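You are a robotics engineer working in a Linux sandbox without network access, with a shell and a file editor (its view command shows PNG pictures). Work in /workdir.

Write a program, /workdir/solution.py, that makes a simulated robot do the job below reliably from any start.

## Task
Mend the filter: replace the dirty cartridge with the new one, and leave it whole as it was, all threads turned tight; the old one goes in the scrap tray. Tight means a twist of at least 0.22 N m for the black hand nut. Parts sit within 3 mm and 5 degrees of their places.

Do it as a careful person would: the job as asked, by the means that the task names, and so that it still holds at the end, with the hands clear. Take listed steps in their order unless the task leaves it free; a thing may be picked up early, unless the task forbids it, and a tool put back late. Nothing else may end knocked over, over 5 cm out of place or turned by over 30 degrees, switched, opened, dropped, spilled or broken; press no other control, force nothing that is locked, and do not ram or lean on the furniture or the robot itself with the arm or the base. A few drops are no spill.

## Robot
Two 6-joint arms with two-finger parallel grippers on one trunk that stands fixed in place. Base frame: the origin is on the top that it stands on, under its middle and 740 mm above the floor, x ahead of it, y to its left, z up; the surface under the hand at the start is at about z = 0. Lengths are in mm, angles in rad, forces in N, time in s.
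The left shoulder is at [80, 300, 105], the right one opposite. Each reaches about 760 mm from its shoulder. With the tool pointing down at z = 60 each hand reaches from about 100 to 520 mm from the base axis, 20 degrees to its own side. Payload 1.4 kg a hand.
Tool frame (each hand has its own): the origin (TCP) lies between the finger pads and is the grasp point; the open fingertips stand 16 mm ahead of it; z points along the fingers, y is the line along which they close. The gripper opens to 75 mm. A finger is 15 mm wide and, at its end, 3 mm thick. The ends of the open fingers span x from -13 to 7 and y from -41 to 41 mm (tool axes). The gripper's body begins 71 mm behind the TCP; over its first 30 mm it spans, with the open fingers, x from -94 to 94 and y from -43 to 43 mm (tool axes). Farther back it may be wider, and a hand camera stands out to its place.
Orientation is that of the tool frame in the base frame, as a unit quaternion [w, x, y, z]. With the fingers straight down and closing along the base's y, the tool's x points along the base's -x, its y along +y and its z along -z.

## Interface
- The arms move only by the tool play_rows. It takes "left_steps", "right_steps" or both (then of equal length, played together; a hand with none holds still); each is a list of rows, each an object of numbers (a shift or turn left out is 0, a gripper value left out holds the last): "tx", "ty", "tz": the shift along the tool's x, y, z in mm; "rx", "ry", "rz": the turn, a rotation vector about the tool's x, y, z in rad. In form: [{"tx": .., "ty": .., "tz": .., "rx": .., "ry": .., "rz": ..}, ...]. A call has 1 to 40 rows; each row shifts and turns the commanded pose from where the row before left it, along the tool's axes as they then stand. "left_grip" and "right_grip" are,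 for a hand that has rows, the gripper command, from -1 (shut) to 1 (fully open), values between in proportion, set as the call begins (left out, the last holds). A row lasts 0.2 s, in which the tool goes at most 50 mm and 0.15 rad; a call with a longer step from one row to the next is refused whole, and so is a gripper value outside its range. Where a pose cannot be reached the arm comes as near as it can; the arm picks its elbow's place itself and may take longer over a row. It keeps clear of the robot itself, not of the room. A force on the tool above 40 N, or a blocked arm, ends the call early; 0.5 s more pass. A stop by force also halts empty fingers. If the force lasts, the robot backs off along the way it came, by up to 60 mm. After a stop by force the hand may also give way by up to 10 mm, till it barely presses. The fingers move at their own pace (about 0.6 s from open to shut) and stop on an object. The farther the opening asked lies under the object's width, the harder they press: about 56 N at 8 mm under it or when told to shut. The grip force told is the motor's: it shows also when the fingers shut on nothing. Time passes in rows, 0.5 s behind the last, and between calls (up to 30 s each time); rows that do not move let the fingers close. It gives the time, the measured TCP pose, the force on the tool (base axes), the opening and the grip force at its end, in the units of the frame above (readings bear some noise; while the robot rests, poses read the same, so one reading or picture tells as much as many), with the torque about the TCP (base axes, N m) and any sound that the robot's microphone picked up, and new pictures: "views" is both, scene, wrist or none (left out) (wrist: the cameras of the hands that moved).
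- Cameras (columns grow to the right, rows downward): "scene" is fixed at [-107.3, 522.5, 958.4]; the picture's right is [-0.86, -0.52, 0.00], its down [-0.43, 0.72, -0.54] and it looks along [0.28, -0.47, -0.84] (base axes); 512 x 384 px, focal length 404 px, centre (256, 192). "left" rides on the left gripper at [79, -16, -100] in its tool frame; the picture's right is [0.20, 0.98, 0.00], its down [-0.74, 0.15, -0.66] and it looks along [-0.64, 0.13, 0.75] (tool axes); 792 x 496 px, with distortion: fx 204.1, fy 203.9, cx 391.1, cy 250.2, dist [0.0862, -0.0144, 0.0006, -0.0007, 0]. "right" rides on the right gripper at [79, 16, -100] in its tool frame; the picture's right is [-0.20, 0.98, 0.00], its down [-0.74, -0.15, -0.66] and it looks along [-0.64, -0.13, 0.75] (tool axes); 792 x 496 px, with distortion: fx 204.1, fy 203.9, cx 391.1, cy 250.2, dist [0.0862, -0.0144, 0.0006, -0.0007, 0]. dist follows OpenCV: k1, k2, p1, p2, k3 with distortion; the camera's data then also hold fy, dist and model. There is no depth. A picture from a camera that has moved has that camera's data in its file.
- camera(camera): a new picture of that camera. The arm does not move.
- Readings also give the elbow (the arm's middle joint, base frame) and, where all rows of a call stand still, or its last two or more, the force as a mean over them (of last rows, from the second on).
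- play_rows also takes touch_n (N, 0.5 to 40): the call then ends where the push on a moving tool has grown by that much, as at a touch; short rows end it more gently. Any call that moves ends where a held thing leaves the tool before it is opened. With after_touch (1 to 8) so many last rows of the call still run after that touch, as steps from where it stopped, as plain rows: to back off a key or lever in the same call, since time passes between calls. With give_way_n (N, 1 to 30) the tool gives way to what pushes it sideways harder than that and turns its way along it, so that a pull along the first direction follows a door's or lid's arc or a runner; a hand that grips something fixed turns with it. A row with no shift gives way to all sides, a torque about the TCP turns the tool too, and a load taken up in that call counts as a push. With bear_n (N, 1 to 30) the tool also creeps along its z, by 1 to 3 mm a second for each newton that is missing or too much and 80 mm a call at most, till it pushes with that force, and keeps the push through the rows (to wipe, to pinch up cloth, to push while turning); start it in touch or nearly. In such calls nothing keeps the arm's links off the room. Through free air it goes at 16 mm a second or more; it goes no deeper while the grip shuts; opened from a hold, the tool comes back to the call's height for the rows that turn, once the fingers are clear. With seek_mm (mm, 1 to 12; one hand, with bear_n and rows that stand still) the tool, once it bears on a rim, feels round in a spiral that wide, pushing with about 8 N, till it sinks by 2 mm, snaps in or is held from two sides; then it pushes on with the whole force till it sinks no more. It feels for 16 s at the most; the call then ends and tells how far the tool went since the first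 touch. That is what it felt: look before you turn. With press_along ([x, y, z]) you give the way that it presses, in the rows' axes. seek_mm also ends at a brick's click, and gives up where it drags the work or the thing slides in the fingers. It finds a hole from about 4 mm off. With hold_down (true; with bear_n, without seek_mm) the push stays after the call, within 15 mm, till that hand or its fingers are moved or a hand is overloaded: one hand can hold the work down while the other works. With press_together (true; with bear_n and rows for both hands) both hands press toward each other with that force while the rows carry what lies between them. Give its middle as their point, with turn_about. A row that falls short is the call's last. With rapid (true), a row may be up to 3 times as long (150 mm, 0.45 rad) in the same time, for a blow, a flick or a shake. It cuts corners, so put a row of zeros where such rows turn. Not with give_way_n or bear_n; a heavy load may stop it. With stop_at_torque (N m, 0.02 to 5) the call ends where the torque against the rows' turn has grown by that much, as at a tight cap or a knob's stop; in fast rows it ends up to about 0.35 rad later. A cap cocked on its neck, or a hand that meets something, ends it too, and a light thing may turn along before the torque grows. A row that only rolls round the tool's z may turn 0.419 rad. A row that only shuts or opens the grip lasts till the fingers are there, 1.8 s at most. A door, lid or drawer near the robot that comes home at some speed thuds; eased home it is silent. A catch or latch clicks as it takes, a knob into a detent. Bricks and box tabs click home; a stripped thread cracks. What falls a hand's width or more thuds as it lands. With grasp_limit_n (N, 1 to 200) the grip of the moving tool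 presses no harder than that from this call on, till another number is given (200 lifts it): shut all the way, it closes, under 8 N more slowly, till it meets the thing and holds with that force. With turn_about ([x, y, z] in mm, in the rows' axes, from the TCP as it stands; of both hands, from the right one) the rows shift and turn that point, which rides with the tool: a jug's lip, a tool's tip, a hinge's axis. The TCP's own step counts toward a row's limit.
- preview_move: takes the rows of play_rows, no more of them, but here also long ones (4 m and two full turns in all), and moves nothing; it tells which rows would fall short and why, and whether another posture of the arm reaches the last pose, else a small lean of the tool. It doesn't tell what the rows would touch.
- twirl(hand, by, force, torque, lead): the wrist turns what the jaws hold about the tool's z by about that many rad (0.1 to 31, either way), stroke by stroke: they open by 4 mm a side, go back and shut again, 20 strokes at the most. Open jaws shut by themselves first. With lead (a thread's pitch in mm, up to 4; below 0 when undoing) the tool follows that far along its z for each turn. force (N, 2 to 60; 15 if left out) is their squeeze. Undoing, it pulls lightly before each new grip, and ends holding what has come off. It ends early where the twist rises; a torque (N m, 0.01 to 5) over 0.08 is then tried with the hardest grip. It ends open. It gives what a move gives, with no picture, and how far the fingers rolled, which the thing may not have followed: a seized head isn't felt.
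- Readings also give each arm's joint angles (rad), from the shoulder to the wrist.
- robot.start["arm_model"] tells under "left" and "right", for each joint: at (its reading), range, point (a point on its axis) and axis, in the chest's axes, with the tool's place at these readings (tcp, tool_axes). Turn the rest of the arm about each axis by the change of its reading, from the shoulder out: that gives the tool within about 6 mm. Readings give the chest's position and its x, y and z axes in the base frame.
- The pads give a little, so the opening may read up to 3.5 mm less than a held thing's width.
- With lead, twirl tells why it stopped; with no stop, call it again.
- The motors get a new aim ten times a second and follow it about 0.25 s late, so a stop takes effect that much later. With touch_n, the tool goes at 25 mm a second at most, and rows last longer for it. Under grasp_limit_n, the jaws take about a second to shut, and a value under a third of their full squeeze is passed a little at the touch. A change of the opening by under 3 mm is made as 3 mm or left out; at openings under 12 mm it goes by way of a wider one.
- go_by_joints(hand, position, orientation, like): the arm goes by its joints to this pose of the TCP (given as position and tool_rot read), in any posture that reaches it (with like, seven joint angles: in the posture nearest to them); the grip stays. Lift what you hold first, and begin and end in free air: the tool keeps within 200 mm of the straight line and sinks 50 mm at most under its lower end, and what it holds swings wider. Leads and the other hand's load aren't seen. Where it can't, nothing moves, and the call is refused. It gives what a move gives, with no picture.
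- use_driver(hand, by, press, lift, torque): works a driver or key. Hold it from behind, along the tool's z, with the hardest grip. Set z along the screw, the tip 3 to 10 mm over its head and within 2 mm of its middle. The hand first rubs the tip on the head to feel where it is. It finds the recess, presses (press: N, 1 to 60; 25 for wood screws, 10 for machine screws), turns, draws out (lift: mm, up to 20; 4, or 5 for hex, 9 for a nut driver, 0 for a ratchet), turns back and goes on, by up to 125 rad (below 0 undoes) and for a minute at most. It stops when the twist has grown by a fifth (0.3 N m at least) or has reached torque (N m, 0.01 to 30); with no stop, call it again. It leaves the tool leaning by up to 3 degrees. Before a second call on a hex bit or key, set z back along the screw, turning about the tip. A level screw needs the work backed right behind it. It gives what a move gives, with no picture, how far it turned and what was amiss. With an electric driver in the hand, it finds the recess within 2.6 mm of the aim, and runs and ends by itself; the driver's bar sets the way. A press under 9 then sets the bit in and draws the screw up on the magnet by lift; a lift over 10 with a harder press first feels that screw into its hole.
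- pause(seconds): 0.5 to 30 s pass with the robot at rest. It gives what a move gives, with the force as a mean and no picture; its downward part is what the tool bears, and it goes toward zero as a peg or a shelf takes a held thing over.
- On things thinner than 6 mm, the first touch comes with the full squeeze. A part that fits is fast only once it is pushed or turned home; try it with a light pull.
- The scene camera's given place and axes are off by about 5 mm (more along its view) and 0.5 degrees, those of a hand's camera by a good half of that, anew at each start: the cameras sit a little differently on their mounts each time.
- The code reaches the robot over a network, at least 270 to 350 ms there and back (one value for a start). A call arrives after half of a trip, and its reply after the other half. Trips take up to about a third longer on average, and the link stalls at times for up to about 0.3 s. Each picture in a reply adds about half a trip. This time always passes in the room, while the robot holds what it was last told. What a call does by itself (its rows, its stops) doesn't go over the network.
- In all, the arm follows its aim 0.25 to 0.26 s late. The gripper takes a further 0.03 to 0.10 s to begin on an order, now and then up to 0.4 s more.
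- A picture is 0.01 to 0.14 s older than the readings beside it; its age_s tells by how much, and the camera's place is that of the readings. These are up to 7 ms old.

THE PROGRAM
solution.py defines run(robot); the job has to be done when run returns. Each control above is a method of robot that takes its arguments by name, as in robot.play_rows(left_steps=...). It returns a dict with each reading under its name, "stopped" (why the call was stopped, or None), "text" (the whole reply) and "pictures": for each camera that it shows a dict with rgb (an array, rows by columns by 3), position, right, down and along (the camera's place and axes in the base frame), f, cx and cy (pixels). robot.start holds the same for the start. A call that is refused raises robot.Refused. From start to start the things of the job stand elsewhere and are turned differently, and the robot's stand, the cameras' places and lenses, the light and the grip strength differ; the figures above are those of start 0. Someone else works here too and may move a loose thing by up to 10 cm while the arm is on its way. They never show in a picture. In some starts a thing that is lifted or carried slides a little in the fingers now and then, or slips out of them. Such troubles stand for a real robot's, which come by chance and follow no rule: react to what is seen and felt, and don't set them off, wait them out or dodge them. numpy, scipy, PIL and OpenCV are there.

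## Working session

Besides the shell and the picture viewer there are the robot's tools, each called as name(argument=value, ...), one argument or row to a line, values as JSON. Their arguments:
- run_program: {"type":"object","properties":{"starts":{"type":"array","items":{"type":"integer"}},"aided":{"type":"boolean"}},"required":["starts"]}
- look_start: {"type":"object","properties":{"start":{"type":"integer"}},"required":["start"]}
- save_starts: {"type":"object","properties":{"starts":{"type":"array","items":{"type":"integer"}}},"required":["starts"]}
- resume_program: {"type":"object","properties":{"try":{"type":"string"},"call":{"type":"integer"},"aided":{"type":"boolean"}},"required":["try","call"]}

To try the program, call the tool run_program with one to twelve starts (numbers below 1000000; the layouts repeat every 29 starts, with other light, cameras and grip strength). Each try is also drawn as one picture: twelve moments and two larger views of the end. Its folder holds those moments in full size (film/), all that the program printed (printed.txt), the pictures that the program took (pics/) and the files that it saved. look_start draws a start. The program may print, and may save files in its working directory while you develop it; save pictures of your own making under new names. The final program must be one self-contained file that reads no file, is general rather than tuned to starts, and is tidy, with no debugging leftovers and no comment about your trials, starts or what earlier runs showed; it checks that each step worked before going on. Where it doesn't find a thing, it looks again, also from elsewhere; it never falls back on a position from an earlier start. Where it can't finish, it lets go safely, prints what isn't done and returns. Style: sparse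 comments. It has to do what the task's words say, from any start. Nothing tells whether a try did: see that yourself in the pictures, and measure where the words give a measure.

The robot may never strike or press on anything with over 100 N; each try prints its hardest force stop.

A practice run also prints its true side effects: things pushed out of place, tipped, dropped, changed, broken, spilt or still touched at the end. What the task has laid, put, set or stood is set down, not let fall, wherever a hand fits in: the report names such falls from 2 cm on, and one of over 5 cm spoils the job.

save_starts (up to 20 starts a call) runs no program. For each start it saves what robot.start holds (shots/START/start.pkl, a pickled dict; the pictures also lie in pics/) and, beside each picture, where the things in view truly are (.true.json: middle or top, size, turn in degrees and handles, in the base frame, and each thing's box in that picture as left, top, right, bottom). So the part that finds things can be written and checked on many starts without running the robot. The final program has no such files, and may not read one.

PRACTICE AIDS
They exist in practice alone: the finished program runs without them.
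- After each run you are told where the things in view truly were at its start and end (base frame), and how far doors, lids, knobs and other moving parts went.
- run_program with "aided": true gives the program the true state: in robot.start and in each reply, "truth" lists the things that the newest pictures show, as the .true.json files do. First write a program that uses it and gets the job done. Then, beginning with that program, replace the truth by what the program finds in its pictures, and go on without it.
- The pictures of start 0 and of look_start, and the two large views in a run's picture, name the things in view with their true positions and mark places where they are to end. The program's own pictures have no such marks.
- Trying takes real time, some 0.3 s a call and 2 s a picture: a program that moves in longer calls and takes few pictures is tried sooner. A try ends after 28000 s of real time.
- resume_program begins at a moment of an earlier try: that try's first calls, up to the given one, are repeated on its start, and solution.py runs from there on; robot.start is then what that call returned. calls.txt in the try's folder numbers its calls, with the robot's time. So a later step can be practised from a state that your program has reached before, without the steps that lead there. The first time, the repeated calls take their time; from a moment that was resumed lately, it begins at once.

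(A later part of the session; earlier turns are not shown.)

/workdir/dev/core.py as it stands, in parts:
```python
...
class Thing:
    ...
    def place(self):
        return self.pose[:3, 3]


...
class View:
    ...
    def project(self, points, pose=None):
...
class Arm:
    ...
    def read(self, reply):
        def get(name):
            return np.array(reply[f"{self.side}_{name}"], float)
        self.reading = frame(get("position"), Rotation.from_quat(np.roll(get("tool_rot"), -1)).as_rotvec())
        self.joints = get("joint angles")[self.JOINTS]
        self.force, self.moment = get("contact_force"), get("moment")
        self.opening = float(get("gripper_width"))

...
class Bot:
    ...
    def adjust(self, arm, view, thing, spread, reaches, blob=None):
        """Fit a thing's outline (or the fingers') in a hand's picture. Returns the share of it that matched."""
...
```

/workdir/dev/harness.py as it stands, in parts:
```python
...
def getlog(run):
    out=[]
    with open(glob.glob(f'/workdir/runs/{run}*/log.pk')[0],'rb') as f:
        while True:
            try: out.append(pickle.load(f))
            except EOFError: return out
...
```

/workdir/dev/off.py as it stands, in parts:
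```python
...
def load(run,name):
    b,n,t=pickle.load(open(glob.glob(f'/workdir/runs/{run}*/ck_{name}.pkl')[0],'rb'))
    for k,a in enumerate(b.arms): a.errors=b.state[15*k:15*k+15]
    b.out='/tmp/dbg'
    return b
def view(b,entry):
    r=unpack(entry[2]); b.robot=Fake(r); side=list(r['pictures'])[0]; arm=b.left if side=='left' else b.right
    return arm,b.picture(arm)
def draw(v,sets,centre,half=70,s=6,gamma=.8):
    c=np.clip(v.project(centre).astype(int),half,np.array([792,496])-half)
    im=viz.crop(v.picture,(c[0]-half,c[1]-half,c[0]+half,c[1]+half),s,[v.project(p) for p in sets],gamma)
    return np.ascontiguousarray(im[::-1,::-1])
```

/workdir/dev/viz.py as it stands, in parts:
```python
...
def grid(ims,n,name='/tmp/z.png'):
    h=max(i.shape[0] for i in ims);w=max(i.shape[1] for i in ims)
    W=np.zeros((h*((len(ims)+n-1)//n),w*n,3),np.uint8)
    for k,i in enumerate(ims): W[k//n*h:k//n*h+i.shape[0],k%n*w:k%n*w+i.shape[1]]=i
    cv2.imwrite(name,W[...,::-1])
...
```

```bash
cd /workdir/dev; cat dbg.py harness.py ex1.py off.py pv.py
```

```text
import numpy as np, cv2, os
from core import *
class Dbg:
    out='dbg'; verbose=True; shots=[]
    def call(s,control,**a):
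        r=super().call(control,**a)
        if 'views' not in a and s.verbose:
            arm=s.left if 'left_steps' in a or a.get('hand')=='left' else s.right
            P=arm.pose; o={k:v for k,v in a.items() if 'steps' not in k}
            print(s.robot.n,'t%.0f'%r['time'],arm.side[0],len(a.get(arm.side+'_steps',[])),o or '','p',P[:3,3].round(1),'lag',(arm.reading[:3,3]-arm.ordered[:3,3]).round(1),np.degrees(turn_of(arm.reading@inv(arm.ordered))).round(1),'F',arm.force,'M',arm.moment,'w',arm.opening,r[arm.side+'_grip_force'],(r['stopped'] or '')[:90],*[l for l in r['text'].split('\n') if not l.startswith(('left','right','time','chest','stopped in'))])
        return r
    def debug(s,view,thing,targets,miss,match,surprise,d,pose):
        name=thing.name if thing else 'fingers'
        tn={'filter base':'clear filter housing','housing':'clear filter housing','nut':'black hand nut','new cartridge':'cartridge','dirty cartridge':'dirty cartridge'}.get(name)
        t=s.robot.truths.get(tn)
        print(s.robot.n,'  see',name,'n',len(miss),'match %.2f med %.2f surprise %.0f'%(match,np.median(abs(miss)),surprise),'at',pose[:3,3].round(1),'tilt',np.degrees(pose[:2,2]).round(1),*(['truth',t['centre'],t['tilt']] if t and thing else []))
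        os.makedirs(s.out,exist_ok=True)
        c=np.clip((targets.min(0)+targets.max(0))/2,(130,130),(662,366)).astype(int)-130
        im=view.picture['rgb'][c[1]:c[1]+260,c[0]:c[0]+260]
        im=cv2.resize((255*(im/255.)**.7).astype(np.uint8),None,fx=2,fy=2,interpolation=cv2.INTER_CUBIC)
        for u,m in zip(targets,miss): cv2.circle(im,tuple(((u-c+.5)*2).astype(int).tolist()),1,(0,255,0) if abs(m)<.9 else (255,0,0),-1)
        im=np.ascontiguousarray(im[::-1,::-1]); cv2.putText(im,'%d %s %.2f'%(s.robot.n,name,match),(5,20),0,.7,(255,0,255),2)
        cv2.imwrite('%s/%03d_%s.jpg'%(s.out,s.robot.n,name.replace(' ','_')),im[...,::-1])
import pickle, cv2, numpy as np, glob, traceback
np.set_printoptions(precision=2,suppress=True,linewidth=170)
def pack(r):
    r=dict(r); r['pictures']={c:{**p,'rgb':cv2.imencode('.png',p['rgb'])[1]} for c,p in (r.get('pictures') or {}).items()}; return r
def unpack(r):
    r=dict(r); r['pictures']={c:{**p,'rgb':cv2.imdecode(p['rgb'],1)} for c,p in r['pictures'].items()}; return r
def getlog(run):
    out=[]
    with open(glob.glob(f'/workdir/runs/{run}*/log.pk')[0],'rb') as f:
        while True:
            try: out.append(pickle.load(f))
            except EOFError: return out
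class End(BaseException): pass
class Rec:
    """logs calls; with `old` (a log) the first calls are answered from it"""
    def __init__(s,robot,old=None,upto=None):
        s.robot=robot; s.old=old[:None if upto is None else upto+1] if old else None; s.n=0
        s.start=unpack(old[0][2]) if old else robot.start
        s.Refused=robot.Refused if robot else type('Refused',(Exception,),{})
        s.f=open('log.pk','wb') if robot else None
        s.last=s.start; s.truths={}; s.put('start',{},s.start)
    def put(s,name,k,r):
        s.last=r
        for t in r.get('truth') or []: s.truths[t['name']]=t
        if s.f: pickle.dump((name,k,pack(r)),s.f); s.f.flush()
    def __getattr__(s,name):
        def call(**k):
            s.n+=1
            if s.old and s.n<len(s.old):
                if s.old[s.n][0]!=name: print('REPLAY MISMATCH',s.n,name,s.old[s.n][0]); raise End
                r=unpack(s.old[s.n][2]); k=s.old[s.n][1]
            elif s.robot is None: raise End
            else: r=getattr(s.robot,name)(**k)
            s.put(name,k,r); return r
        return call
def save(b,name):
    r=b.robot; b.robot=None
    pickle.dump((b,r.n,r.truths),open(f'ck_{name}.pkl','wb')); b.robot=r
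    print('CHECKPOINT',name,'after call',r.n)
def restore(robot,run,name):
    b,n,t=pickle.load(open(glob.glob(f'/workdir/runs/{run}*/ck_{name}.pkl')[0],'rb'))
    b.robot=Rec(robot); b.robot.n=n; b.robot.truths=t
    for k,a in enumerate(b.arms): a.errors=b.state[15*k:15*k+15]
    return b
from harness import *
from dbg import *
class B(Dbg,Bot): pass
def off(point,h,a,z,b=0): return np.array([point[0]+a*np.cos(h)-b*np.sin(h),point[1]+a*np.sin(h)+b*np.cos(h),z])
def calib(b,arm):
    p=arm.pose
    home=aim((250,arm.foot[1],230),0,rad(25))
    b.move(arm,frame((-40,0,30))@p,home)
    for i,(a,z,dh,t) in enumerate([(-70,250,0,27),(-20,210,.9,25),(-20,210,-.9,25),(-40,200,0,40),(-10,200,0,20)]):
        h=arm.bearing(b.base.place)+dh
        b.move(arm,aim(off(b.base.place,h,a,z),h,rad(t)))
        v=b.picture(arm)
        if i<3: b.adjust(arm,v,None,[1]*5,(10,5,2.5))
        if i==0: b.lock_on(arm,v)
        else: b.adjust(arm,v,b.base,FIXED,(12,7,4,2.5))
    print(np.degrees(arm.errors[:6]),arm.errors[6:9],arm.errors[12:])
    return home
def first(b):
    v=View(b.robot.start['pictures']['scene'])
    sc,pl=b.search(v,b.base,np.array([200,0,0.]),180)
    b.suppose_base(pl,7)
    arm=min(b.arms,key=lambda a:a.distance(pl)); other=b.left if arm is b.right else b.right
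    b.move(other,calib(b,other))
    calib(b,arm)
    return arm,other
def run(robot,old=None):
    b=B(Rec(robot,old))
    arm,other=first(b)
    h=arm.bearing(b.base.place); T=rad(18)
    def at(dh,z): return aim(off(b.base.place,h+dh,-3,z),h+dh,T)
    b.move(arm,at(0,185)); b.adjust(arm,b.picture(arm),b.base,FIXED,(4,2.5))
    ho=other.bearing(b.base.place)
    z=163
    b.move(arm,at(0,z),grip=55); b.settle(arm,at(0,z)); b.adjust(arm,b.picture(arm),b.base,FIXED,(4,2.5))
    for k in range(16):
        b.play(arm,[at(x,z) for x in np.linspace(0 if k==0 else 1,-1,20)])
        b.settle(arm,at(-1,z))
        b.grip(arm,0,grasp_limit_n=25)
        for j in range(2 if k<2 else 1):
            seg=np.linspace(-1,1,21)[1:]
            if k<2: seg=seg[10*j:10*j+10]
            b.play(arm,[at(x,z+(x+1)/2*.5) for x in seg])
        z+=.5
        b.play(arm,[at(1,z+4)]*3)
        lift=arm.pose[2,3]-z
        if lift>2.8: print('OFF'); break
        b.play(arm,[at(1,z)]*2)
        b.grip(arm,46)
        b.picture(arm); t=b.robot.truths; print(k,t['black hand nut'],t['water filter base']['centre'],t['water filter base']['yaw'],t['clear filter housing']['yaw'])
    b.picture(arm)
    b.move(arm,at(0,185)); b.picture(arm); print(b.robot.truths['black hand nut'])
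    b.move(arm,at(0,200)); b.picture(arm)
    return b,arm,other,z
from harness import *
from dbg import *
import ex1,viz
class Fake:
    Refused=Exception
    def __init__(s,r): s.r=r; s.start=r; s.n=0; s.truths={t['name']:t for t in r.get('truth') or []}
    def play_rows(s,**k): return s.r
def load(run,name):
    b,n,t=pickle.load(open(glob.glob(f'/workdir/runs/{run}*/ck_{name}.pkl')[0],'rb'))
    for k,a in enumerate(b.arms): a.errors=b.state[15*k:15*k+15]
    b.out='/tmp/dbg'
    return b
def view(b,entry):
    r=unpack(entry[2]); b.robot=Fake(r); side=list(r['pictures'])[0]; arm=b.left if side=='left' else b.right
    return arm,b.picture(arm)
def draw(v,sets,centre,half=70,s=6,gamma=.8):
    c=np.clip(v.project(centre).astype(int),half,np.array([792,496])-half)
    im=viz.crop(v.picture,(c[0]-half,c[1]-half,c[0]+half,c[1]+half),s,[v.project(p) for p in sets],gamma)
    return np.ascontiguousarray(im[::-1,::-1])
import sys
from harness import *
from viz import grid
L=getlog(sys.argv[1]); n0=0
import re
first=[int(l.split()[0]) for l in open(glob.glob(f'/workdir/runs/{sys.argv[1]}*/printed.txt')[0]) if re.match(r'\d+ t',l)]
last=max(first) if first else 0
calls=len(open(glob.glob(f'/workdir/runs/{sys.argv[1]}*/calls.txt')[0]).readlines())
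base=int(sys.argv[2]); box=eval(sys.argv[3]); sc=float(sys.argv[4]); ims=[]
for n in sys.argv[6:]:
    r=unpack(L[int(n)-base][2])
    for c,p in r['pictures'].items():
        im=p['rgb'][::-1,::-1] if c!='scene' else p['rgb']
        im=im[box[1]:box[3],box[0]:box[2]] if box else im
        im=cv2.resize(im,None,fx=sc,fy=sc,interpolation=cv2.INTER_CUBIC); cv2.putText(im,n,(5,20),0,.7,(255,0,255),2); ims.append(im)
grid(ims,int(sys.argv[5]))
```

```bash
cd /workdir/dev; for f in ex2 ex3 ex4 ex5 ex6 ex7; do echo "#### $f"; cat $f.py; done; cat viz.py t6.py t7.py; cat ../solution.py
```

```text
#### ex2
from harness import *
from dbg import *
import ex1
from ex1 import off,B
def tr(b,*names):
    for n in names: print('   T',b.robot.truths.get(n))
def run(robot):
    Dbg.verbose=False
    b,arm,other,z=ex1.run(robot,getlog('006'))
    Dbg.verbose=True
    save(b,'a')
    h=arm.bearing(b.base.place); T=rad(18)
    def at(dh,z): return aim(off(b.base.place,h+dh,-3,z),h+dh,T)
    b.move(arm,at(-1,185),at(-1,z))
    for k in range(10):
        if k: b.play(arm,[at(x,z) for x in np.linspace(1,-1,20)])
        b.settle(arm,at(-1,z))
        b.grip(arm,0,grasp_limit_n=25)
        b.play(arm,[at(x,z+(x+1)/2*.4) for x in np.linspace(-1,1,21)[1:]])
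        z+=.4
        b.play(arm,[at(1,z+4)]*3)
        lift=arm.pose[2,3]-z
        b.picture(arm); tr(b,'black hand nut')
        if lift>2.8: print('OFF'); break
        b.play(arm,[at(1,z)]*2)
        b.grip(arm,46)
    b.move(arm,at(1,z+25),pace=8); b.picture(arm); tr(b,'black hand nut')
    b.move(arm,at(0,z+25)); b.picture(arm); tr(b,'black hand nut')
    save(b,'nutoff')
    spot=np.array([260,-470,0]); hs=arm.bearing(spot)
    def sp(z): return aim(off(spot,hs,-3,z),hs,T)
    b.move(arm,sp(z+25),sp(50)); b.picture(arm); tr(b,'black hand nut')
    b.move(arm,sp(10),pace=4,touch_n=6); b.picture(arm); tr(b,'black hand nut')
    b.order(arm,[arm.ordered]*2)
    b.grip(arm,60); b.picture(arm); tr(b,'black hand nut')
    b.move(arm,raised(arm.pose,60),grip=75); b.picture(arm)
    b.move(arm,sp(200)); b.picture(arm)
    b.base.riders=[b.old,b.housing]
    T=rad(30)
    b.move(arm,at(0,200)); b.adjust(arm,b.picture(arm),b.base,FIXED,(6,4,2.5))
    b.move(arm,at(0,165)); b.adjust(arm,b.picture(arm),b.base,FIXED,(4,2.5))
    save(b,'housing')
#### ex3
from harness import *
from dbg import *
from ex1 import off,B
from ex2 import tr
def run(robot):
    b=restore(robot,'007','housing'); arm=b.right; other=b.left
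    q=np.roll(Rotation.from_matrix(arm.ordered[:3,:3]).as_quat(),1)
    b.call('go_by_joints',hand='right',position=arm.ordered[:3,3].tolist(),orientation=q.tolist(),like=robot.start['right_joint angles'])
    h=arm.bearing(b.base.place); T=rad(30); H='clear filter housing'
    def at(dh,z): return aim(off(b.base.place,h+dh,-2.5,z),h+dh,T)
    b.move(arm,at(0,148),pace=8,grip=60); b.settle(arm,at(0,148))
    b.grip(arm,0,grasp_limit_n=45); b.picture(arm); tr(b,H)
    for z in (153,160,185,230,285):
        b.move(arm,at(0,z),pace=8); b.picture(arm); tr(b,H,'water filter base')
    save(b,'lifted')
    ho=other.bearing(b.base.place)
    for a,z,t in ((-110,170,45),(-100,130,70)):
        b.move(other,aim(off(b.base.place,ho-.6,a,z),ho-.3,rad(t))); b.picture(other)
    b.move(other,aim((250,300,230),0,rad(25)))
    spot=np.array([330,-360,0]); hs=arm.bearing(spot)
    def sp(z): return aim(off(spot,hs,-3,z),hs,T)
    b.move(arm,sp(285),sp(140)); b.picture(arm); tr(b,H)
    b.move(arm,sp(110),pace=4,touch_n=6); b.picture(arm); tr(b,H)
    b.grip(arm,75); b.picture(arm); tr(b,H)
    b.move(arm,raised(arm.pose,60)); b.picture(arm)
    b.base.riders=[b.old]
    b.move(arm,sp(220))
    for dh,a,z,t in ((0,-20,220,25),(.7,-10,190,20),(-.7,-40,180,35)):
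        b.move(arm,aim(off(b.base.place,h+dh,a,z),h+dh,rad(t))); b.adjust(arm,b.picture(arm),b.base,FIXED,(6,4,2.5))
    b.move(arm,sp(220))
    save(b,'bare')
#### ex4
from harness import *
from dbg import *
from ex1 import off,B
from ex2 import tr
def hold(b,arm,thing):
    hand=arm.pose
    ih=inv(hand)@thing.pose
    thing.pivot=np.array([0,0,min(hand[2,3]-8-thing.pose[2,3],thing.height-5)])
    ih[1,3]-=apply(ih,thing.pivot)[1]
    thing.in_hand=ih; thing.arm=arm; thing.pose=hand@ih
HELD=(3,3,3,.06,.06); LOOSE=(15,15,1.5,.004,.004)
def run(robot):
    b=restore(robot,'008','bare'); L,R=b.left,b.right
    b.old=Thing("dirty cartridge",30,Solid([(28.5,0),(28.5,5)],'dark'),Solid([(27.6,5),(27.6,85)],'dark'),Solid([(28.5,85),(28.5,90)],'dark'))
    b.things[-1]=b.old; b.base.riders=[b.old]
    b.housing.pose=frame((325,-356,0)); b.nut.pose=frame((264,-467,0))
    T=rad(30); D='dirty cartridge'
    h=L.bearing(b.base.place)
    def at(z): return aim(off(b.base.place,h,0,z),h,T)
    b.move(L,at(200)); b.adjust(L,b.picture(L),b.base,FIXED,(8,4,2.5))
    b.move(L,at(145)); b.adjust(L,b.picture(L),b.base,FIXED,(4,2.5))
    b.move(L,at(100),pace=8); b.settle(L,at(100));  b.adjust(L,b.picture(L),b.base,FIXED,(4,2.5))
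    b.grip(L,0,grasp_limit_n=20)
    b.base.riders=[]; b.old.pose=raised(b.base.pose,30); hold(b,L,b.old)
    for z in (104,112,135,235):
        b.move(L,at(z),pace=8); b.adjust(L,b.picture(L),b.old,HELD,(6,4,2.5)); tr(b,D,'water filter base')
    spot=np.array([255,380,0]); hs=L.bearing(spot)
    def sp(z): return aim(off(spot,hs,0,z),hs,T)
    b.move(L,sp(235),sp(110)); b.adjust(L,b.picture(L),b.old,HELD,(6,4,2.5))
    b.move(L,sp(65),pace=4,touch_n=5); b.grip(L,75); b.old.arm=None
    b.move(L,raised(L.pose,70),pace=12); b.picture(L); tr(b,D)
    b.move(L,aim((250,300,230),0,rad(25)))
    save(b,'olddone')
    h=R.bearing(b.base.place)
    for dh,a,z,t in ((0,-20,220,25),(.5,-10,160,20)):
        b.move(R,aim(off(b.base.place,h+dh,a,z),h+dh,rad(t))); b.adjust(R,b.picture(R),b.base,FIXED,(6,4,2.5))
    b.move(R,aim(off(b.base.place,h,-20,220),h,rad(25)))
    spot=np.array([297,-250,0]); hs=R.bearing(spot); b.new.pose=frame(spot); C='cartridge'
    def sp(z): return aim(off(b.new.place,hs,0,z),hs,T)
    b.move(R,sp(200)); b.adjust(R,b.picture(R),b.new,LOOSE,(12,8,4,2.5))
    b.move(R,sp(120)); b.adjust(R,b.picture(R),b.new,LOOSE,(6,4,2.5))
    b.move(R,sp(68),pace=8); b.settle(R,sp(68)); b.adjust(R,b.picture(R),b.new,LOOSE,(4,2.5))
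    b.grip(R,0,grasp_limit_n=20); hold(b,R,b.new)
    b.move(R,sp(100),pace=8); b.adjust(R,b.picture(R),b.new,HELD,(6,4,2.5))
    up=sp(235)
    b.move(R,up)
    def over(z):
        p=frame((*b.base.place[:2],z))@inv(b.new.in_hand)
        return spin(b.base.place,wrap(h-np.arctan2(-p[1,0],-p[0,0])))@p
    b.move(R,over(167)); b.adjust(R,b.picture(R),b.new,HELD,(6,4,2.5)); b.adjust(R,b.picture(R),b.base,FIXED,(6,4,2.5))
    b.settle(R,over(167))
    b.move(R,over(60),pace=5,touch_n=6);  b.adjust(R,b.picture(R),b.new,HELD,(6,4,2.5)); b.settle(R,over(60))
    b.move(R,over(24),pace=3,touch_n=8); b.picture(R); tr(b,C)
    b.grip(R,75); b.new.arm=None; b.new.pose=None; b.base.riders=[b.new]
    b.move(R,raised(R.pose,90),pace=10); b.adjust(R,b.picture(R),b.base,FIXED,(6,4,2.5)); tr(b,C,'water filter base')
    save(b,'newdone')
#### ex5
from harness import *
from dbg import *
from ex1 import off,B
from ex2 import tr
from ex4 import hold,HELD,LOOSE
def run(robot):
    b=restore(robot,'010','newdone'); L,R=b.left,b.right
    b.old.pose=None
    b.housing.own=(Solid([(41.5, 0), (41.5, 92.4)]),Solid([(42, 92.5), (42, 95.4), (38.2, 99.6)], "blue"), Solid([(20.3, 99.6), (20.3, 114)],'blue'),Solid([(4.6,114),(4.6,114.01)],'dark'))
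    T=rad(30); H='clear filter housing'; hs=R.bearing(b.housing.place); h=R.bearing(b.base.place)
    def sp(z): return aim(off(b.housing.place,hs,-2.5,z),hs,T)
    b.move(R,sp(200)); b.adjust(R,b.picture(R),b.housing,LOOSE,(12,8,4,2.5))
    b.move(R,sp(145)); b.adjust(R,b.picture(R),b.housing,LOOSE,(6,4,2.5))
    z=118+b.housing.place[2]
    b.move(R,sp(z),pace=8,grip=60); b.settle(R,sp(z)); b.adjust(R,b.picture(R),b.housing,LOOSE,(4,2.5))
    b.grip(R,0,grasp_limit_n=45); hold(b,R,b.housing)
    b.move(R,sp(150),pace=8); b.adjust(R,b.picture(R),b.housing,HELD,(6,4,2.5))
    b.move(R,sp(285))
    def over(z,dx=0,dy=0):
        p=frame((*(b.base.place[:2]+(dx,dy)),z))@inv(b.housing.in_hand)
        return spin(b.base.place,wrap(h-np.arctan2(-p[1,0],-p[0,0])))@p
    b.move(R,over(167)); v=b.picture(R); b.adjust(R,v,b.housing,HELD,(6,4,2.5)); b.adjust(R,v,b.base,FIXED,(6,4,2.5))
    b.move(R,over(70),pace=5,touch_n=6); v=b.picture(R); b.adjust(R,v,b.housing,HELD,(6,4,2.5)); b.adjust(R,v,b.base,FIXED,(6,4,2.5))
    save(b,'overrod')
    for dx,dy in ((0,0),(2,0),(-2,0),(0,2),(0,-2),(4,0),(0,4),(-4,0),(0,0)):
        print('OFFSET',dx,dy)
        b.move(R,over(64,dx,dy),pace=8); b.settle(R,over(64,dx,dy))
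        b.move(R,over(24,dx,dy),pace=2,touch_n=6); b.picture(R); tr(b,H); print(b.housing.place)
    tr(b,'water filter base')
    b.grip(R,60); b.housing.arm=None; b.housing.pose=None; b.new.covered=True; b.base.riders=[b.new,b.housing]
    b.move(R,raised(R.pose,50),pace=10,grip=75); b.adjust(R,b.picture(R),b.base,FIXED,(6,4,2.5)); tr(b,H,'water filter base')
    save(b,'housed')
#### ex6
from harness import *
from dbg import *
from ex1 import off,B
from ex2 import tr
from ex4 import hold,HELD,LOOSE
def run(robot):
    b=restore(robot,'011','overrod'); L,R=b.left,b.right
    b.base.own=(b.base.own[0],Solid([(48,29.1),(47.5,38.5)]),b.base.own[2]); b.new.covered=True
    H='clear filter housing'; h=R.bearing(b.base.place); N='black hand nut'
    def over(t,z,dh=0):
        p=frame((*b.base.place[:2],z))@inv(t.in_hand)
        return spin(b.base.place,wrap(h+dh-np.arctan2(-p[1,0],-p[0,0])))@p
    def look(t):
        v=b.picture(R); b.adjust(R,v,t,HELD,(6,4,2.5)); b.adjust(R,v,b.base,FIXED,(6,4,2.5))
    t=b.housing
    b.move(R,over(t,64),pace=8); b.settle(R,over(t,64))
    for k in range(3):
        b.move(R,over(t,43),pace=3,touch_n=8); look(t); b.settle(R,over(t,43),1.2,.4)
        print('BEFORE',t.place-b.base.place,np.degrees(t.pose[:2,2]))
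        b.move(R,over(t,25),pace=2,touch_n=6); b.picture(R); tr(b,H); print('AFTER',t.place)
    b.grip(R,60); b.housing.arm=None; b.housing.pose=None; b.base.riders=[b.new,b.housing]
    b.move(R,raised(R.pose,50),pace=10,grip=75); b.adjust(R,b.picture(R),b.base,FIXED,(6,4,2.5)); tr(b,H,'water filter base')
    save(b,'housed')
    T=rad(18); t=b.nut; hs=R.bearing(t.place)
    def sp(z): return aim(off(t.place,hs,-3,z),hs,T)
    b.move(R,sp(200),sp(90)); b.adjust(R,b.picture(R),t,LOOSE,(12,8,4,2.5))
    b.move(R,sp(40)); b.adjust(R,b.picture(R),t,LOOSE,(6,4,2.5))
    z=19.5+t.place[2]
    b.move(R,sp(z),pace=8,grip=55); b.settle(R,sp(z)); b.adjust(R,b.picture(R),t,LOOSE,(4,2.5))
    b.grip(R,0,grasp_limit_n=25); hold(b,R,t)
    b.move(R,sp(60),pace=8); b.adjust(R,b.picture(R),t,HELD,(6,4,2.5)); tr(b,N)
    b.move(R,sp(200),over(t,175),over(t,160,1)); look(t)
    b.move(R,over(t,156,1)); b.settle(R,over(t,156,1)); look(t); b.settle(R,over(t,156,1)); b.picture(R); tr(b,N); print(t.place-b.base.place)
    save(b,'nutover')
    b.move(R,over(t,146,1),pace=1,touch_n=4); look(t); tr(b,N); print(t.place-b.base.place)
    z=t.place[2]-1.5
    for k in range(3):
        if k:
            b.play(R,[over(t,z+1.5,x) for x in np.linspace(-1,1,20)]); b.settle(R,over(t,z+1.5,1)); b.grip(R,0)
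        b.play(R,[over(t,z+(x-1)*.2,x) for x in np.linspace(1,-1,21)]); z-=.4
        b.picture(R); tr(b,N)
        b.play(R,[over(t,z+5.5,-1)]*3); print('LIFT',t.place[2]-z-1.5)
        b.play(R,[over(t,z+1.5,-1)]*3)
        b.grip(R,46); b.picture(R); tr(b,N)
    save(b,'started')
#### ex7
from harness import *
from dbg import *
from ex1 import off,B
from ex4 import hold,HELD,LOOSE
def yaws(b):
    b.picture(b.right); T=b.robot.truths
    print('    nut',T['black hand nut']['yaw'],T['black hand nut']['foot_top_z'],'base',T['water filter base']['yaw'],T['water filter base']['centre'],'housing',T['clear filter housing']['yaw'])
def run(robot):
    b=restore(robot,'012','started'); R=b.right; t=b.nut
    h=R.bearing(b.base.place)
    def over(z,dh=0):
        p=frame((*b.base.place[:2],z))@inv(t.in_hand)
        return spin(b.base.place,wrap(h+dh-np.arctan2(-p[1,0],-p[0,0])))@p
    z=150.6; x=-1
    for k in range(22):
        b.play(R,[over(z,a) for a in np.linspace(x,1,20)]); b.settle(R,over(z,1),1.2,1,1); b.grip(R,0)
        st=b.play(R,[over(z+(a-1)*.2,a) for a in np.linspace(1,-1,21)[1:]],stop_at_torque=.15); z-=.4
        if st: break
        if k>12: yaws(b)
        b.grip(R,46)
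    yaws(b); save(b,'seated')
    x=wrap(np.arctan2(-R.ordered[1,0],-R.ordered[0,0])-h); print(x)
    b.grip(R,46); z=144
    b.play(R,[over(z,a) for a in np.linspace(x,.6,20)]); b.settle(R,over(z,.6)); b.grip(R,0,grasp_limit_n=40)
    for a in np.arange(.55,-.8,-.05):
        b.play(R,[over(z,a)]*3); yaws(b)
        if R.moment[2]>.75: break
    b.grip(R,46); yaws(b)
import numpy as np, pickle, cv2
from kin import *
np.set_printoptions(precision=2,suppress=True,linewidth=160)
def camR(p): return Rot.from_matrix(np.array([p['right'],p['down'],p['along']]).T).as_matrix()
def proj(p,X,pose=None):
    c,R=pose if pose else (p['position'],camR(p))
    Y=(np.asarray(X,float)-c)@R
    x,y=Y[...,0]/Y[...,2],Y[...,1]/Y[...,2]
    k1,k2,p1,p2,k3=p.get('dist',np.zeros(5))
    r=x*x+y*y;g=1+k1*r+k2*r*r
    return np.stack([p['f']*(x*g+2*p1*x*y+p2*(r+2*x*x))+p['cx'],p.get('fy',p['f'])*(y*g+p1*(r+2*y*y)+2*p2*x*y)+p['cy']],-1)
def circ(c,r,z,n=60):
    a=np.linspace(0,2*np.pi,n)
    return np.stack([c[0]+r*np.cos(a),c[1]+r*np.sin(a),z+0*a],-1)
def crop(p,box,s,pts=(),gamma=1):
    x0,y0,x1,y1=box
    im=p['rgb'][y0:y1,x0:x1]
    if gamma!=1: im=(255*(im/255.)**gamma).astype(np.uint8)
    im=cv2.resize(im,None,fx=s,fy=s,interpolation=cv2.INTER_CUBIC)
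    for u in pts:
        for a in u: cv2.circle(im,(int((a[0]-x0+.5)*s),int((a[1]-y0+.5)*s)),1,(255,0,255),-1)
    return im
def grid(ims,n,name='/tmp/z.png'):
    h=max(i.shape[0] for i in ims);w=max(i.shape[1] for i in ims)
    W=np.zeros((h*((len(ims)+n-1)//n),w*n,3),np.uint8)
    for k,i in enumerate(ims): W[k//n*h:k//n*h+i.shape[0],k%n*w:k%n*w+i.shape[1]]=i
    cv2.imwrite(name,W[...,::-1])
def load(run): 
    import glob
    return pickle.load(open(glob.glob(f'/workdir/runs/{run}*/log.pkl')[0],'rb'))
from off import *
L=getlog('008'); b=load('008','lifted'); b.base.riders=[b.old]; b.housing.pose=None; ims=[]
SP=np.array([(65,17),(80,17),(95,17),(101,25),(101,60),(101,100),(101,132),(107,144),(120,147),(133,144),(139,132),(139,115)])
az=rad(60)
P=np.c_[SP[:,0]*np.cos(az),SP[:,0]*np.sin(az),SP[:,1]]
for n in (237,239):
    arm,v=view(b,L[n-221]); b.adjust(arm,v,b.base,FIXED,(8,4,2.5))
    ims.append(draw(v,[P+b.base.place],P[4]+b.base.place,150,3))
L=getlog('006'); b=load('007','a'); b.base.riders=[b.old,b.housing]
for n in (5,7,17,19):
    arm,v=view(b,L[n]); b.adjust(arm,v,b.base,FIXED,(8,4,2.5))
    ims.append(draw(v,[P+b.base.place],P[4]+b.base.place,90,5))
viz.grid(ims,3)
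from off import *
import json,time
for s in range(40):
    st=pickle.load(open(f'/workdir/shots/{s}/start.pkl','rb'))
    T={t['name']:t for t in json.load(open(glob.glob(f'/workdir/shots/{s}/pics/*scene*.true.json')[0]))['things']}
    b=Bot(Fake(st)); v=View(st['pictures']['scene']); t0=time.time()
    sc,pl=b.search(v,b.base,np.array([230,0,0.]),220)
    print(s,'%.2f'%sc,pl[:2]-T['black hand nut']['centre'][:2],'%.1fs'%(time.time()-t0),end=' | ')
import sys; sys.path.insert(0,'/workdir/dev')
from ex7 import run
```

```bash
cd /workdir; python - <<'E'
import json,glob
for s in range(29):
    f=glob.glob(f'shots/{s}/pics/*scene*.true.json')[0]
    t=json.load(open(f))
    if s==0: print(json.dumps(t)[:3500])
    T=t if isinstance(t,list) else t.get('things',t)
    out=[]
    for x in T:
        if x['name'] in ('clear filter housing','black hand nut','dirty cartridge'): continue
        out.append('%s %s %s'%(x['name'][:9],[round(v) for v in x.get('centre',x.get('top'))[:2]],round(x.get('yaw',0))))
    print(s,' | '.join(out))
E
```

```text
{"time_s": 0.0, "things": [{"name": "water filter base", "centre": [210.0, -47.0, 76.0], "size": [202.0, 163.0, 152.0], "yaw": -84.0, "tilt": 0, "foot_top_z": [0.0, 152.0], "box": [223, 158, 299, 195]}, {"name": "cartridge", "centre": [295.0, -248.0, 45.0], "size": [57.0, 57.0, 90.0], "yaw": -16.0, "tilt": 0, "foot_top_z": [0.0, 90.0], "box": [265, 102, 285, 135]}, {"name": "clear filter housing", "centre": [197.0, -86.0, 87.0], "size": [84.0, 84.0, 114.0], "yaw": -84.0, "tilt": 0, "foot_top_z": [30.0, 144.0], "box": [262, 139, 294, 183]}, {"name": "black hand nut", "centre": [197.0, -86.0, 153.0], "size": [36.0, 36.0, 17.0], "yaw": -84.0, "tilt": 0, "foot_top_z": [144.0, 161.0], "box": [271, 136, 285, 150]}, {"name": "dirty cartridge",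 "centre": [197.0, -86.0, 75.0], "size": [57.0, 57.0, 90.0], "yaw": -84.0, "tilt": 0, "foot_top_z": [30.0, 120.0], "box": [267, 162, 287, 179]}, {"name": "scrap", "top": [255.0, 380.0, 4.0], "size": [164.0, 134.0], "yaw": -90.0}, {"name": "scrap tray", "centre": [255.0, 380.0, 15.0], "size": [170.0, 140.0, 30.0], "yaw": -90.0, "tilt": 0, "foot_top_z": [0.0, 30.0], "box": [113, 258, 201, 347]}, {"name": "leaflet", "centre": [479.0, -152.0, 133.0], "size": [420.0, 193.0, 265.0], "yaw": -94.0, "tilt": 0, "foot_top_z": [0.0, 265.0], "box": [127, 12, 271, 184]}]}
0 water fil [210, -47] -84 | cartridge [295, -248] -16 | scrap [255, 380] -90 | scrap tra [255, 380] -90 | leaflet [479, -152] -94
1 water fil [243, -83] -123 | cartridge [189, -374] -55 | scrap [255, 230] -90 | leaflet [542, -201] -80 | scrap tra [255, 230] -90
2 water fil [174, 33] -97 | cartridge [193, -189] -170 | scrap [255, 430] -90 | scrap tra [255, 430] -90 | leaflet [561, 61] -103
3 water fil [233, -69] -93 | cartridge [294, -233] 136 | scrap [255, 230] -90 | leaflet [540, -188] -80 | scrap tra [255, 230] -90
4 water fil [189, 47] -47 | cartridge [150, -221] -99 | scrap [205, 380] -90 | scrap tra [205, 380] -90 | leaflet [489, 56] -107
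5 water fil [179, 30] -73 | cartridge [244, -187] 80 | scrap [255, 430] -90 | scrap tra [255, 430] -90 | leaflet [492, -24] -91
6 water fil [186, -23] -60 | cartridge [180, -222] 13 | scrap [205, 380] -90 | scrap tra [205, 380] -90 | leaflet [513, 40] -75
7 water fil [273, -30] -92 | cartridge [254, -387] -38 | leaflet [528, -179] -84 | scrap tra [255, 230] -90
8 water fil [209, 34] -18 | cartridge [277, -336] -8 | scrap [255, 380] -90 | scrap tra [255, 380] -90 | leaflet [497, 22] -76
9 water fil [214, 30] -8 | cartridge [172, -141] 115 | scrap [255, 430] -90 | scrap tra [255, 430] -90 | leaflet [538, 49] -86
10 water fil [225, 11] -74 | cartridge [193, -159] 7 | scrap [255, 330] -90 | scrap tra [255, 330] -90 | leaflet [469, -30] -86
11 water fil [241, 12] -104 | cartridge [213, -174] 91 | scrap [255, 330] -90 | scrap tra [255, 330] -90 | leaflet [518, -155] -98
12 water fil [231, -25] -95 | cartridge [302, -243] 20 | scrap [255, 230] -90 | scrap tra [255, 230] -90 | leaflet [510, -111] -80
13 water fil [162, 85] -82 | cartridge [220, -186] 151 | scrap tra [205, 380] -90 | leaflet [446, -38] -84
14 water fil [239, -57] -45 | cartridge [323, -245] -174 | scrap [255, 430] -90 | scrap tra [255, 430] -90 | leaflet [502, -51] -89
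15 water fil [150, 90] -96 | cartridge [188, -136] 50 | scrap [255, 430] -90 | scrap tra [255, 430] -90 | leaflet [516, -27] -101
16 water fil [276, 85] -96 | cartridge [277, -355] 45 | scrap tra [255, 330] -90 | leaflet [535, -155] -96
17 water fil [199, 34] -67 | cartridge [158, -189] -172 | scrap [255, 430] -90 | scrap tra [255, 430] -90 | leaflet [471, 74] -86
18 water fil [190, 46] -45 | cartridge [277, -203] 179 | scrap [255, 430] -90 | scrap tra [255, 430] -90 | leaflet [465, -88] -98
19 water fil [207, 83] -100 | cartridge [206, -434] 72 | scrap [255, 330] -90 | scrap tra [255, 330] -90 | leaflet [488, -24] -73
20 water fil [164, 119] -86 | cartridge [260, -244] -172 | scrap [205, 380] -90 | scrap tra [205, 380] -90 | leaflet [394, 33] -93
21 water fil [207, 50] -130 | cartridge [138, -184] 99 | scrap [255, 330] -90 | scrap tra [255, 330] -90 | leaflet [526, -91] -74
22 water fil [175, 104] -91 | cartridge [151, -158] -165 | scrap tra [255, 430] -90 | leaflet [575, 97] -101
23 water fil [196, -9] -50 | cartridge [232, -329] 120 | scrap [205, 230] -90 | leaflet [445, -108] -87 | scrap tra [205, 230] -90
24 water fil [192, -23] -143 | cartridge [293, -228] 64 | scrap [255, 330] -90 | scrap tra [255, 330] -90 | leaflet [503, -38] -82
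25 water fil [186, 113] -73 | cartridge [231, -141] -107 | scrap [205, 380] -90 | scrap tra [205, 380] -90 | leaflet [455, -44] -103
26 water fil [193, 30] -84 | cartridge [238, -153] 117 | scrap [255, 430] -90 | scrap tra [255, 430] -90 | leaflet [512, 75] -71
27 water fil [234, 64] -127 | cartridge [292, -128] 14 | scrap [255, 430] -90 | scrap tra [255, 430] -90 | leaflet [552, 25] -75
28 water fil [258, 1] -130 | cartridge [239, -187] -27 | scrap [255, 380] -90 | scrap tra [255, 380] -90 | leaflet [540, 1] -78
```

View /workdir/start0/pics/000_scene.png

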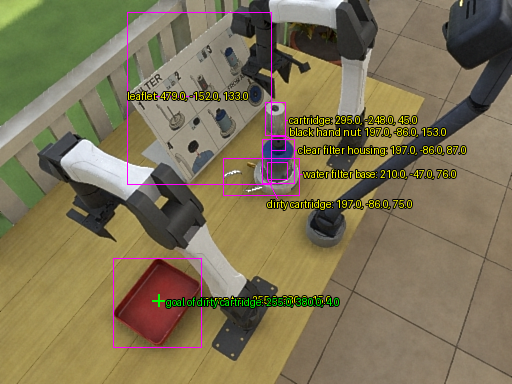

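```bash
cd /workdir/dev; cat > t6.py <<'E'
from off import *
import sys
L=getlog('008'); b=load('008','lifted'); b.base.riders=[b.old]; b.housing.pose=None; ims=[]
R0,R1,ZT,ZL,ZO=[float(a) for a in sys.argv[1:6]]
rr=(R1-R0)/2
SP=np.array([(65,ZL),(80,ZL),(R0-8,ZL),(R0,ZL+8),(R0,60),(R0,90)]+[(R0+rr-rr*np.cos(a),ZT-rr+rr*np.sin(a)) for a in np.linspace(0,np.pi,7)]+[(R1,ZO)])
az=rad(66)
P=np.c_[SP[:,0]*np.cos(az),SP[:,0]*np.sin(az),SP[:,1]]
for n in (237,239):
    arm,v=view(b,L[n-221]); b.adjust(arm,v,b.base,FIXED,(8,4,2.5))
    ims.append(draw(v,[P+b.base.place],P[4]+b.base.place,150,2))
L=getlog('006'); b=load('007','a'); b.base.riders=[b.old,b.housing]
for n in (5,7,17,19):
    arm,v=view(b,L[n]); b.adjust(arm,v,b.base,FIXED,(8,4,2.5))
    ims.append(draw(v,[P+b.base.place],P[4]+b.base.place,75,4))
viz.grid(ims,3)
E
python t6.py 110 153 128 14 95
```

```text
0   see filter base n 95 match 0.94 med 0.17 surprise 12 at [196.9 -88.1  -0.4] tilt [-0.  0.] truth [195.0, -87.0, 223.0] 0
0   see filter base n 54 match 0.88 med 0.16 surprise 4 at [198.2 -87.6   0.7] tilt [0.1 0.1] truth [195.0, -87.0, 223.0] 0
0   see filter base n 133 match 0.88 med 0.31 surprise 3 at [198.9 -86.4   0.4] tilt [-0.1  0. ] truth [197.0, -86.0, 87.0] 0
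0   see filter base n 131 match 0.90 med 0.28 surprise 2 at [199.1 -86.8  -0.5] tilt [0.1 0. ] truth [197.0, -86.0, 87.0] 0
0   see filter base n 138 match 0.90 med 0.22 surprise 3 at [198.9 -87.   -0.5] tilt [ 0.1 -0.2] truth [197.0, -86.0, 87.0] 0
0   see filter base n 137 match 0.90 med 0.31 surprise 2 at [199.  -86.3   0.4] tilt [0.  0.1] truth [197.0, -86.0, 87.0] 0
```

View /tmp/z.png

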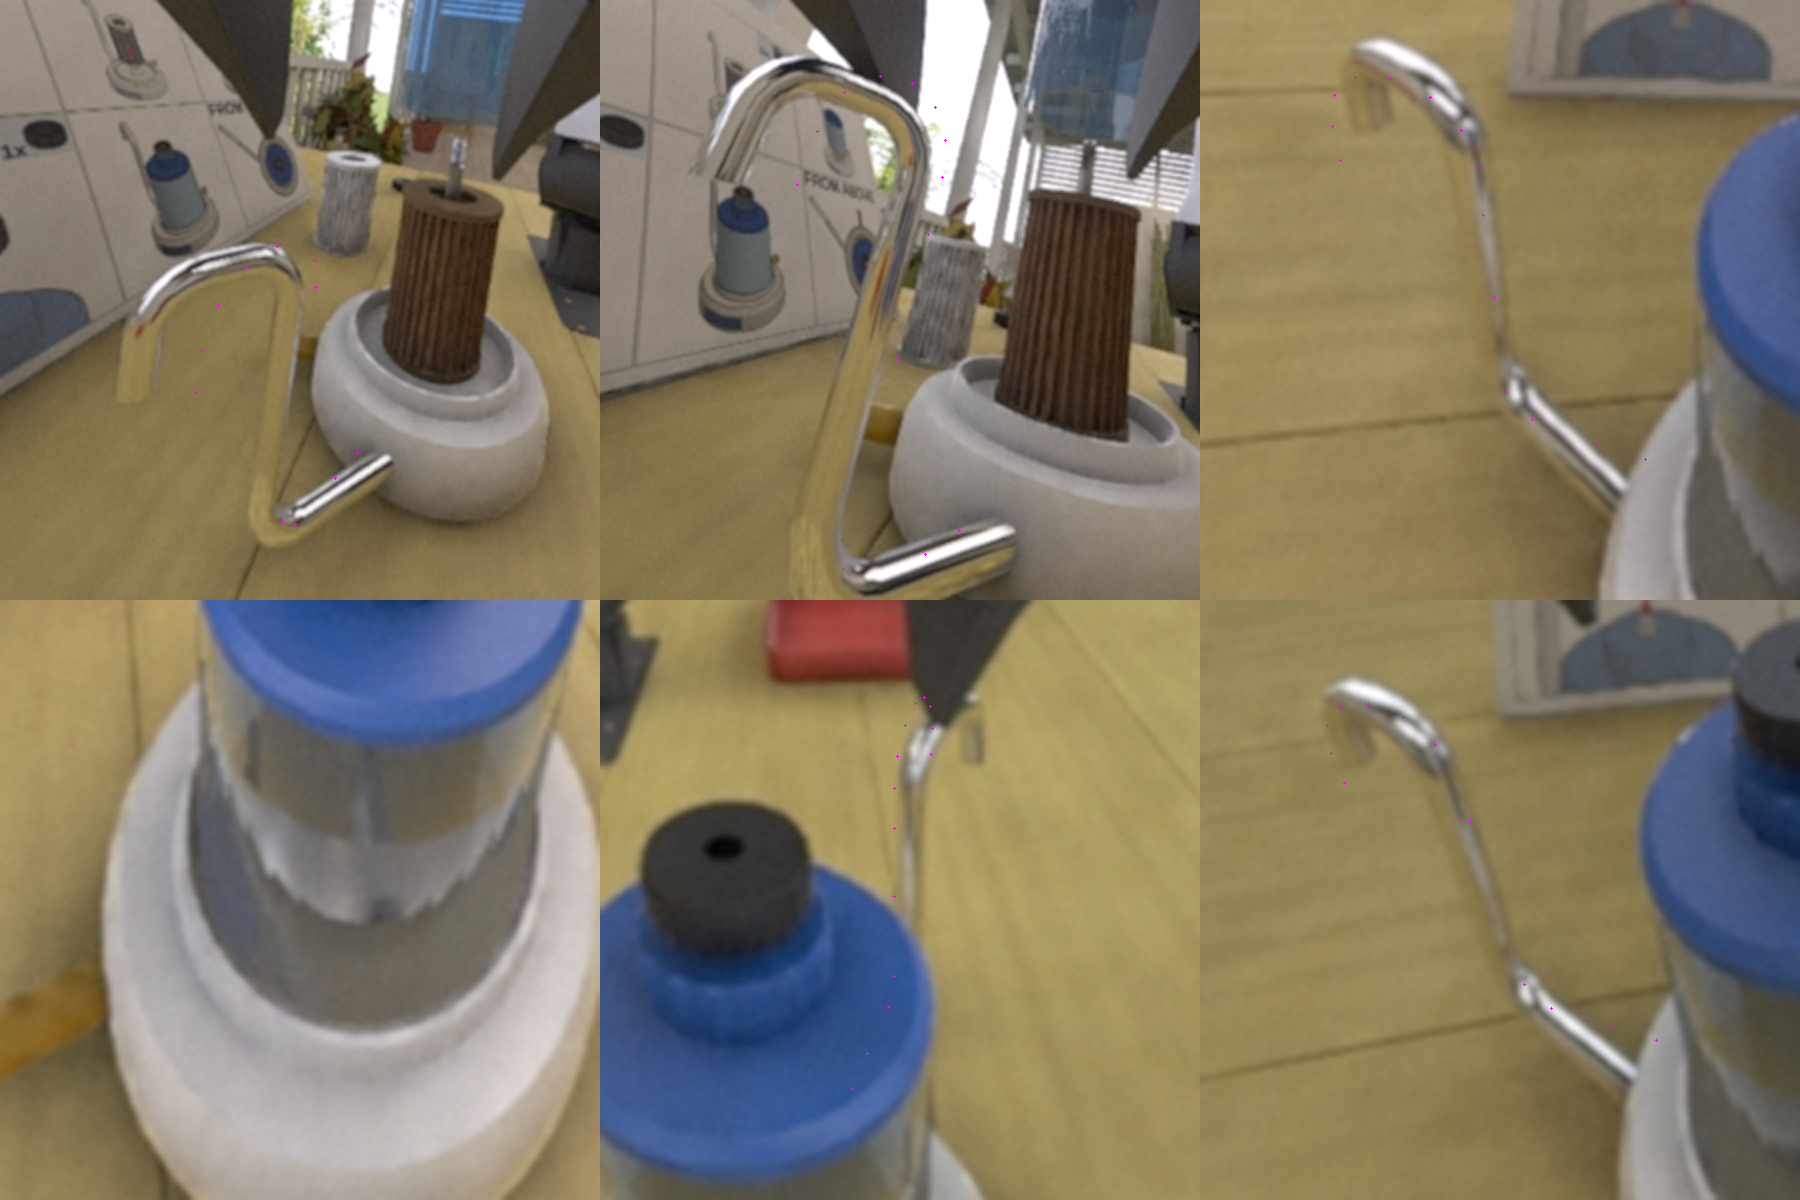

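```bash
cd /workdir/dev; cat > t6b.py <<'E'
exec(open('t6.py').read().split('for n in (237')[0])
from scipy.optimize import least_squares
V=[]
for n in (237,239):
    arm,v=view(b,L[n-221]); b.adjust(arm,v,b.base,FIXED,(8,4,2.5)); V.append((v,b.base.place.copy(),150,2))
L=getlog('006'); b=load('007','a'); b.base.riders=[b.old,b.housing]
for n in (5,7,17,19):
    arm,v=view(b,L[n]); b.adjust(arm,v,b.base,FIXED,(8,4,2.5)); V.append((v,b.base.place.copy(),75,4))
def pix(k,u):
    v,pl,half,s=V[k]; c=np.clip(v.project(P[4]+pl).astype(int),half,np.array([792,496])-half)
    return c-half+(600-np.array(u))/s-.5
for name,obs in dict(outlet=[(0,(138,398)),(1,(122,178)),(2,(168,130)),(4,(375,165)),(5,(160,160))],elbow=[(0,(272,520)),(1,(230,580)),(2,(315,400)),(5,(327,395))],root=[(0,(388,465)),(1,(410,545))]).items():
    f=lambda x:np.concatenate([V[k][0].project(x+V[k][1])-pix(k,u) for k,u in obs])
    r=least_squares(f,[50,100,50]); x=r.x; print(name,'r %.1f az %.1f z %.1f'%(np.hypot(*x[:2]),np.degrees(np.arctan2(x[1],x[0])),x[2]),r.fun.round(1))
    if name=='outlet': az=np.arctan2(x[1],x[0])
for k,us in ((1,[(135,120),(160,85),(205,72),(270,90),(305,130),(300,200)]),(0,[(145,330),(170,285),(240,260),(285,270)])):
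  for u in us:
    r=least_squares(lambda x:V[k][0].project(np.array([x[0]*np.cos(az),x[0]*np.sin(az),x[1]])+V[k][1])-pix(k,u),[120,100]); print(k,u,r.x)
E
python t6b.py 110 153 128 14 95 | grep -v see
```

```text
outlet r 161.6 az 61.6 z 92.8 [-0.7  2.2  0.9 -2.3  2.6  0.   1.2  2.4 -0.   1.2]
elbow r 110.0 az 64.6 z 19.1 [-2.1 -1.9 -0.4 -0.3  0.2  2.5 -1.4  3.1]
root r 62.8 az 79.5 z 15.6 [-0.6 -0.1  0.4  0.1]
1 (135, 120) [163.94 105.48]
1 (160, 85) [162.34 114.32]
1 (205, 72) [154.58 121.27]
1 (270, 90) [136.71 124.28]
1 (305, 130) [121.46 117.68]
1 (300, 200) [116.06  97.81]
0 (145, 330) [162.42 110.33]
0 (170, 285) [157.51 120.63]
0 (240, 260) [136.67 121.15]
0 (285, 270) [117.79 111.81]
```

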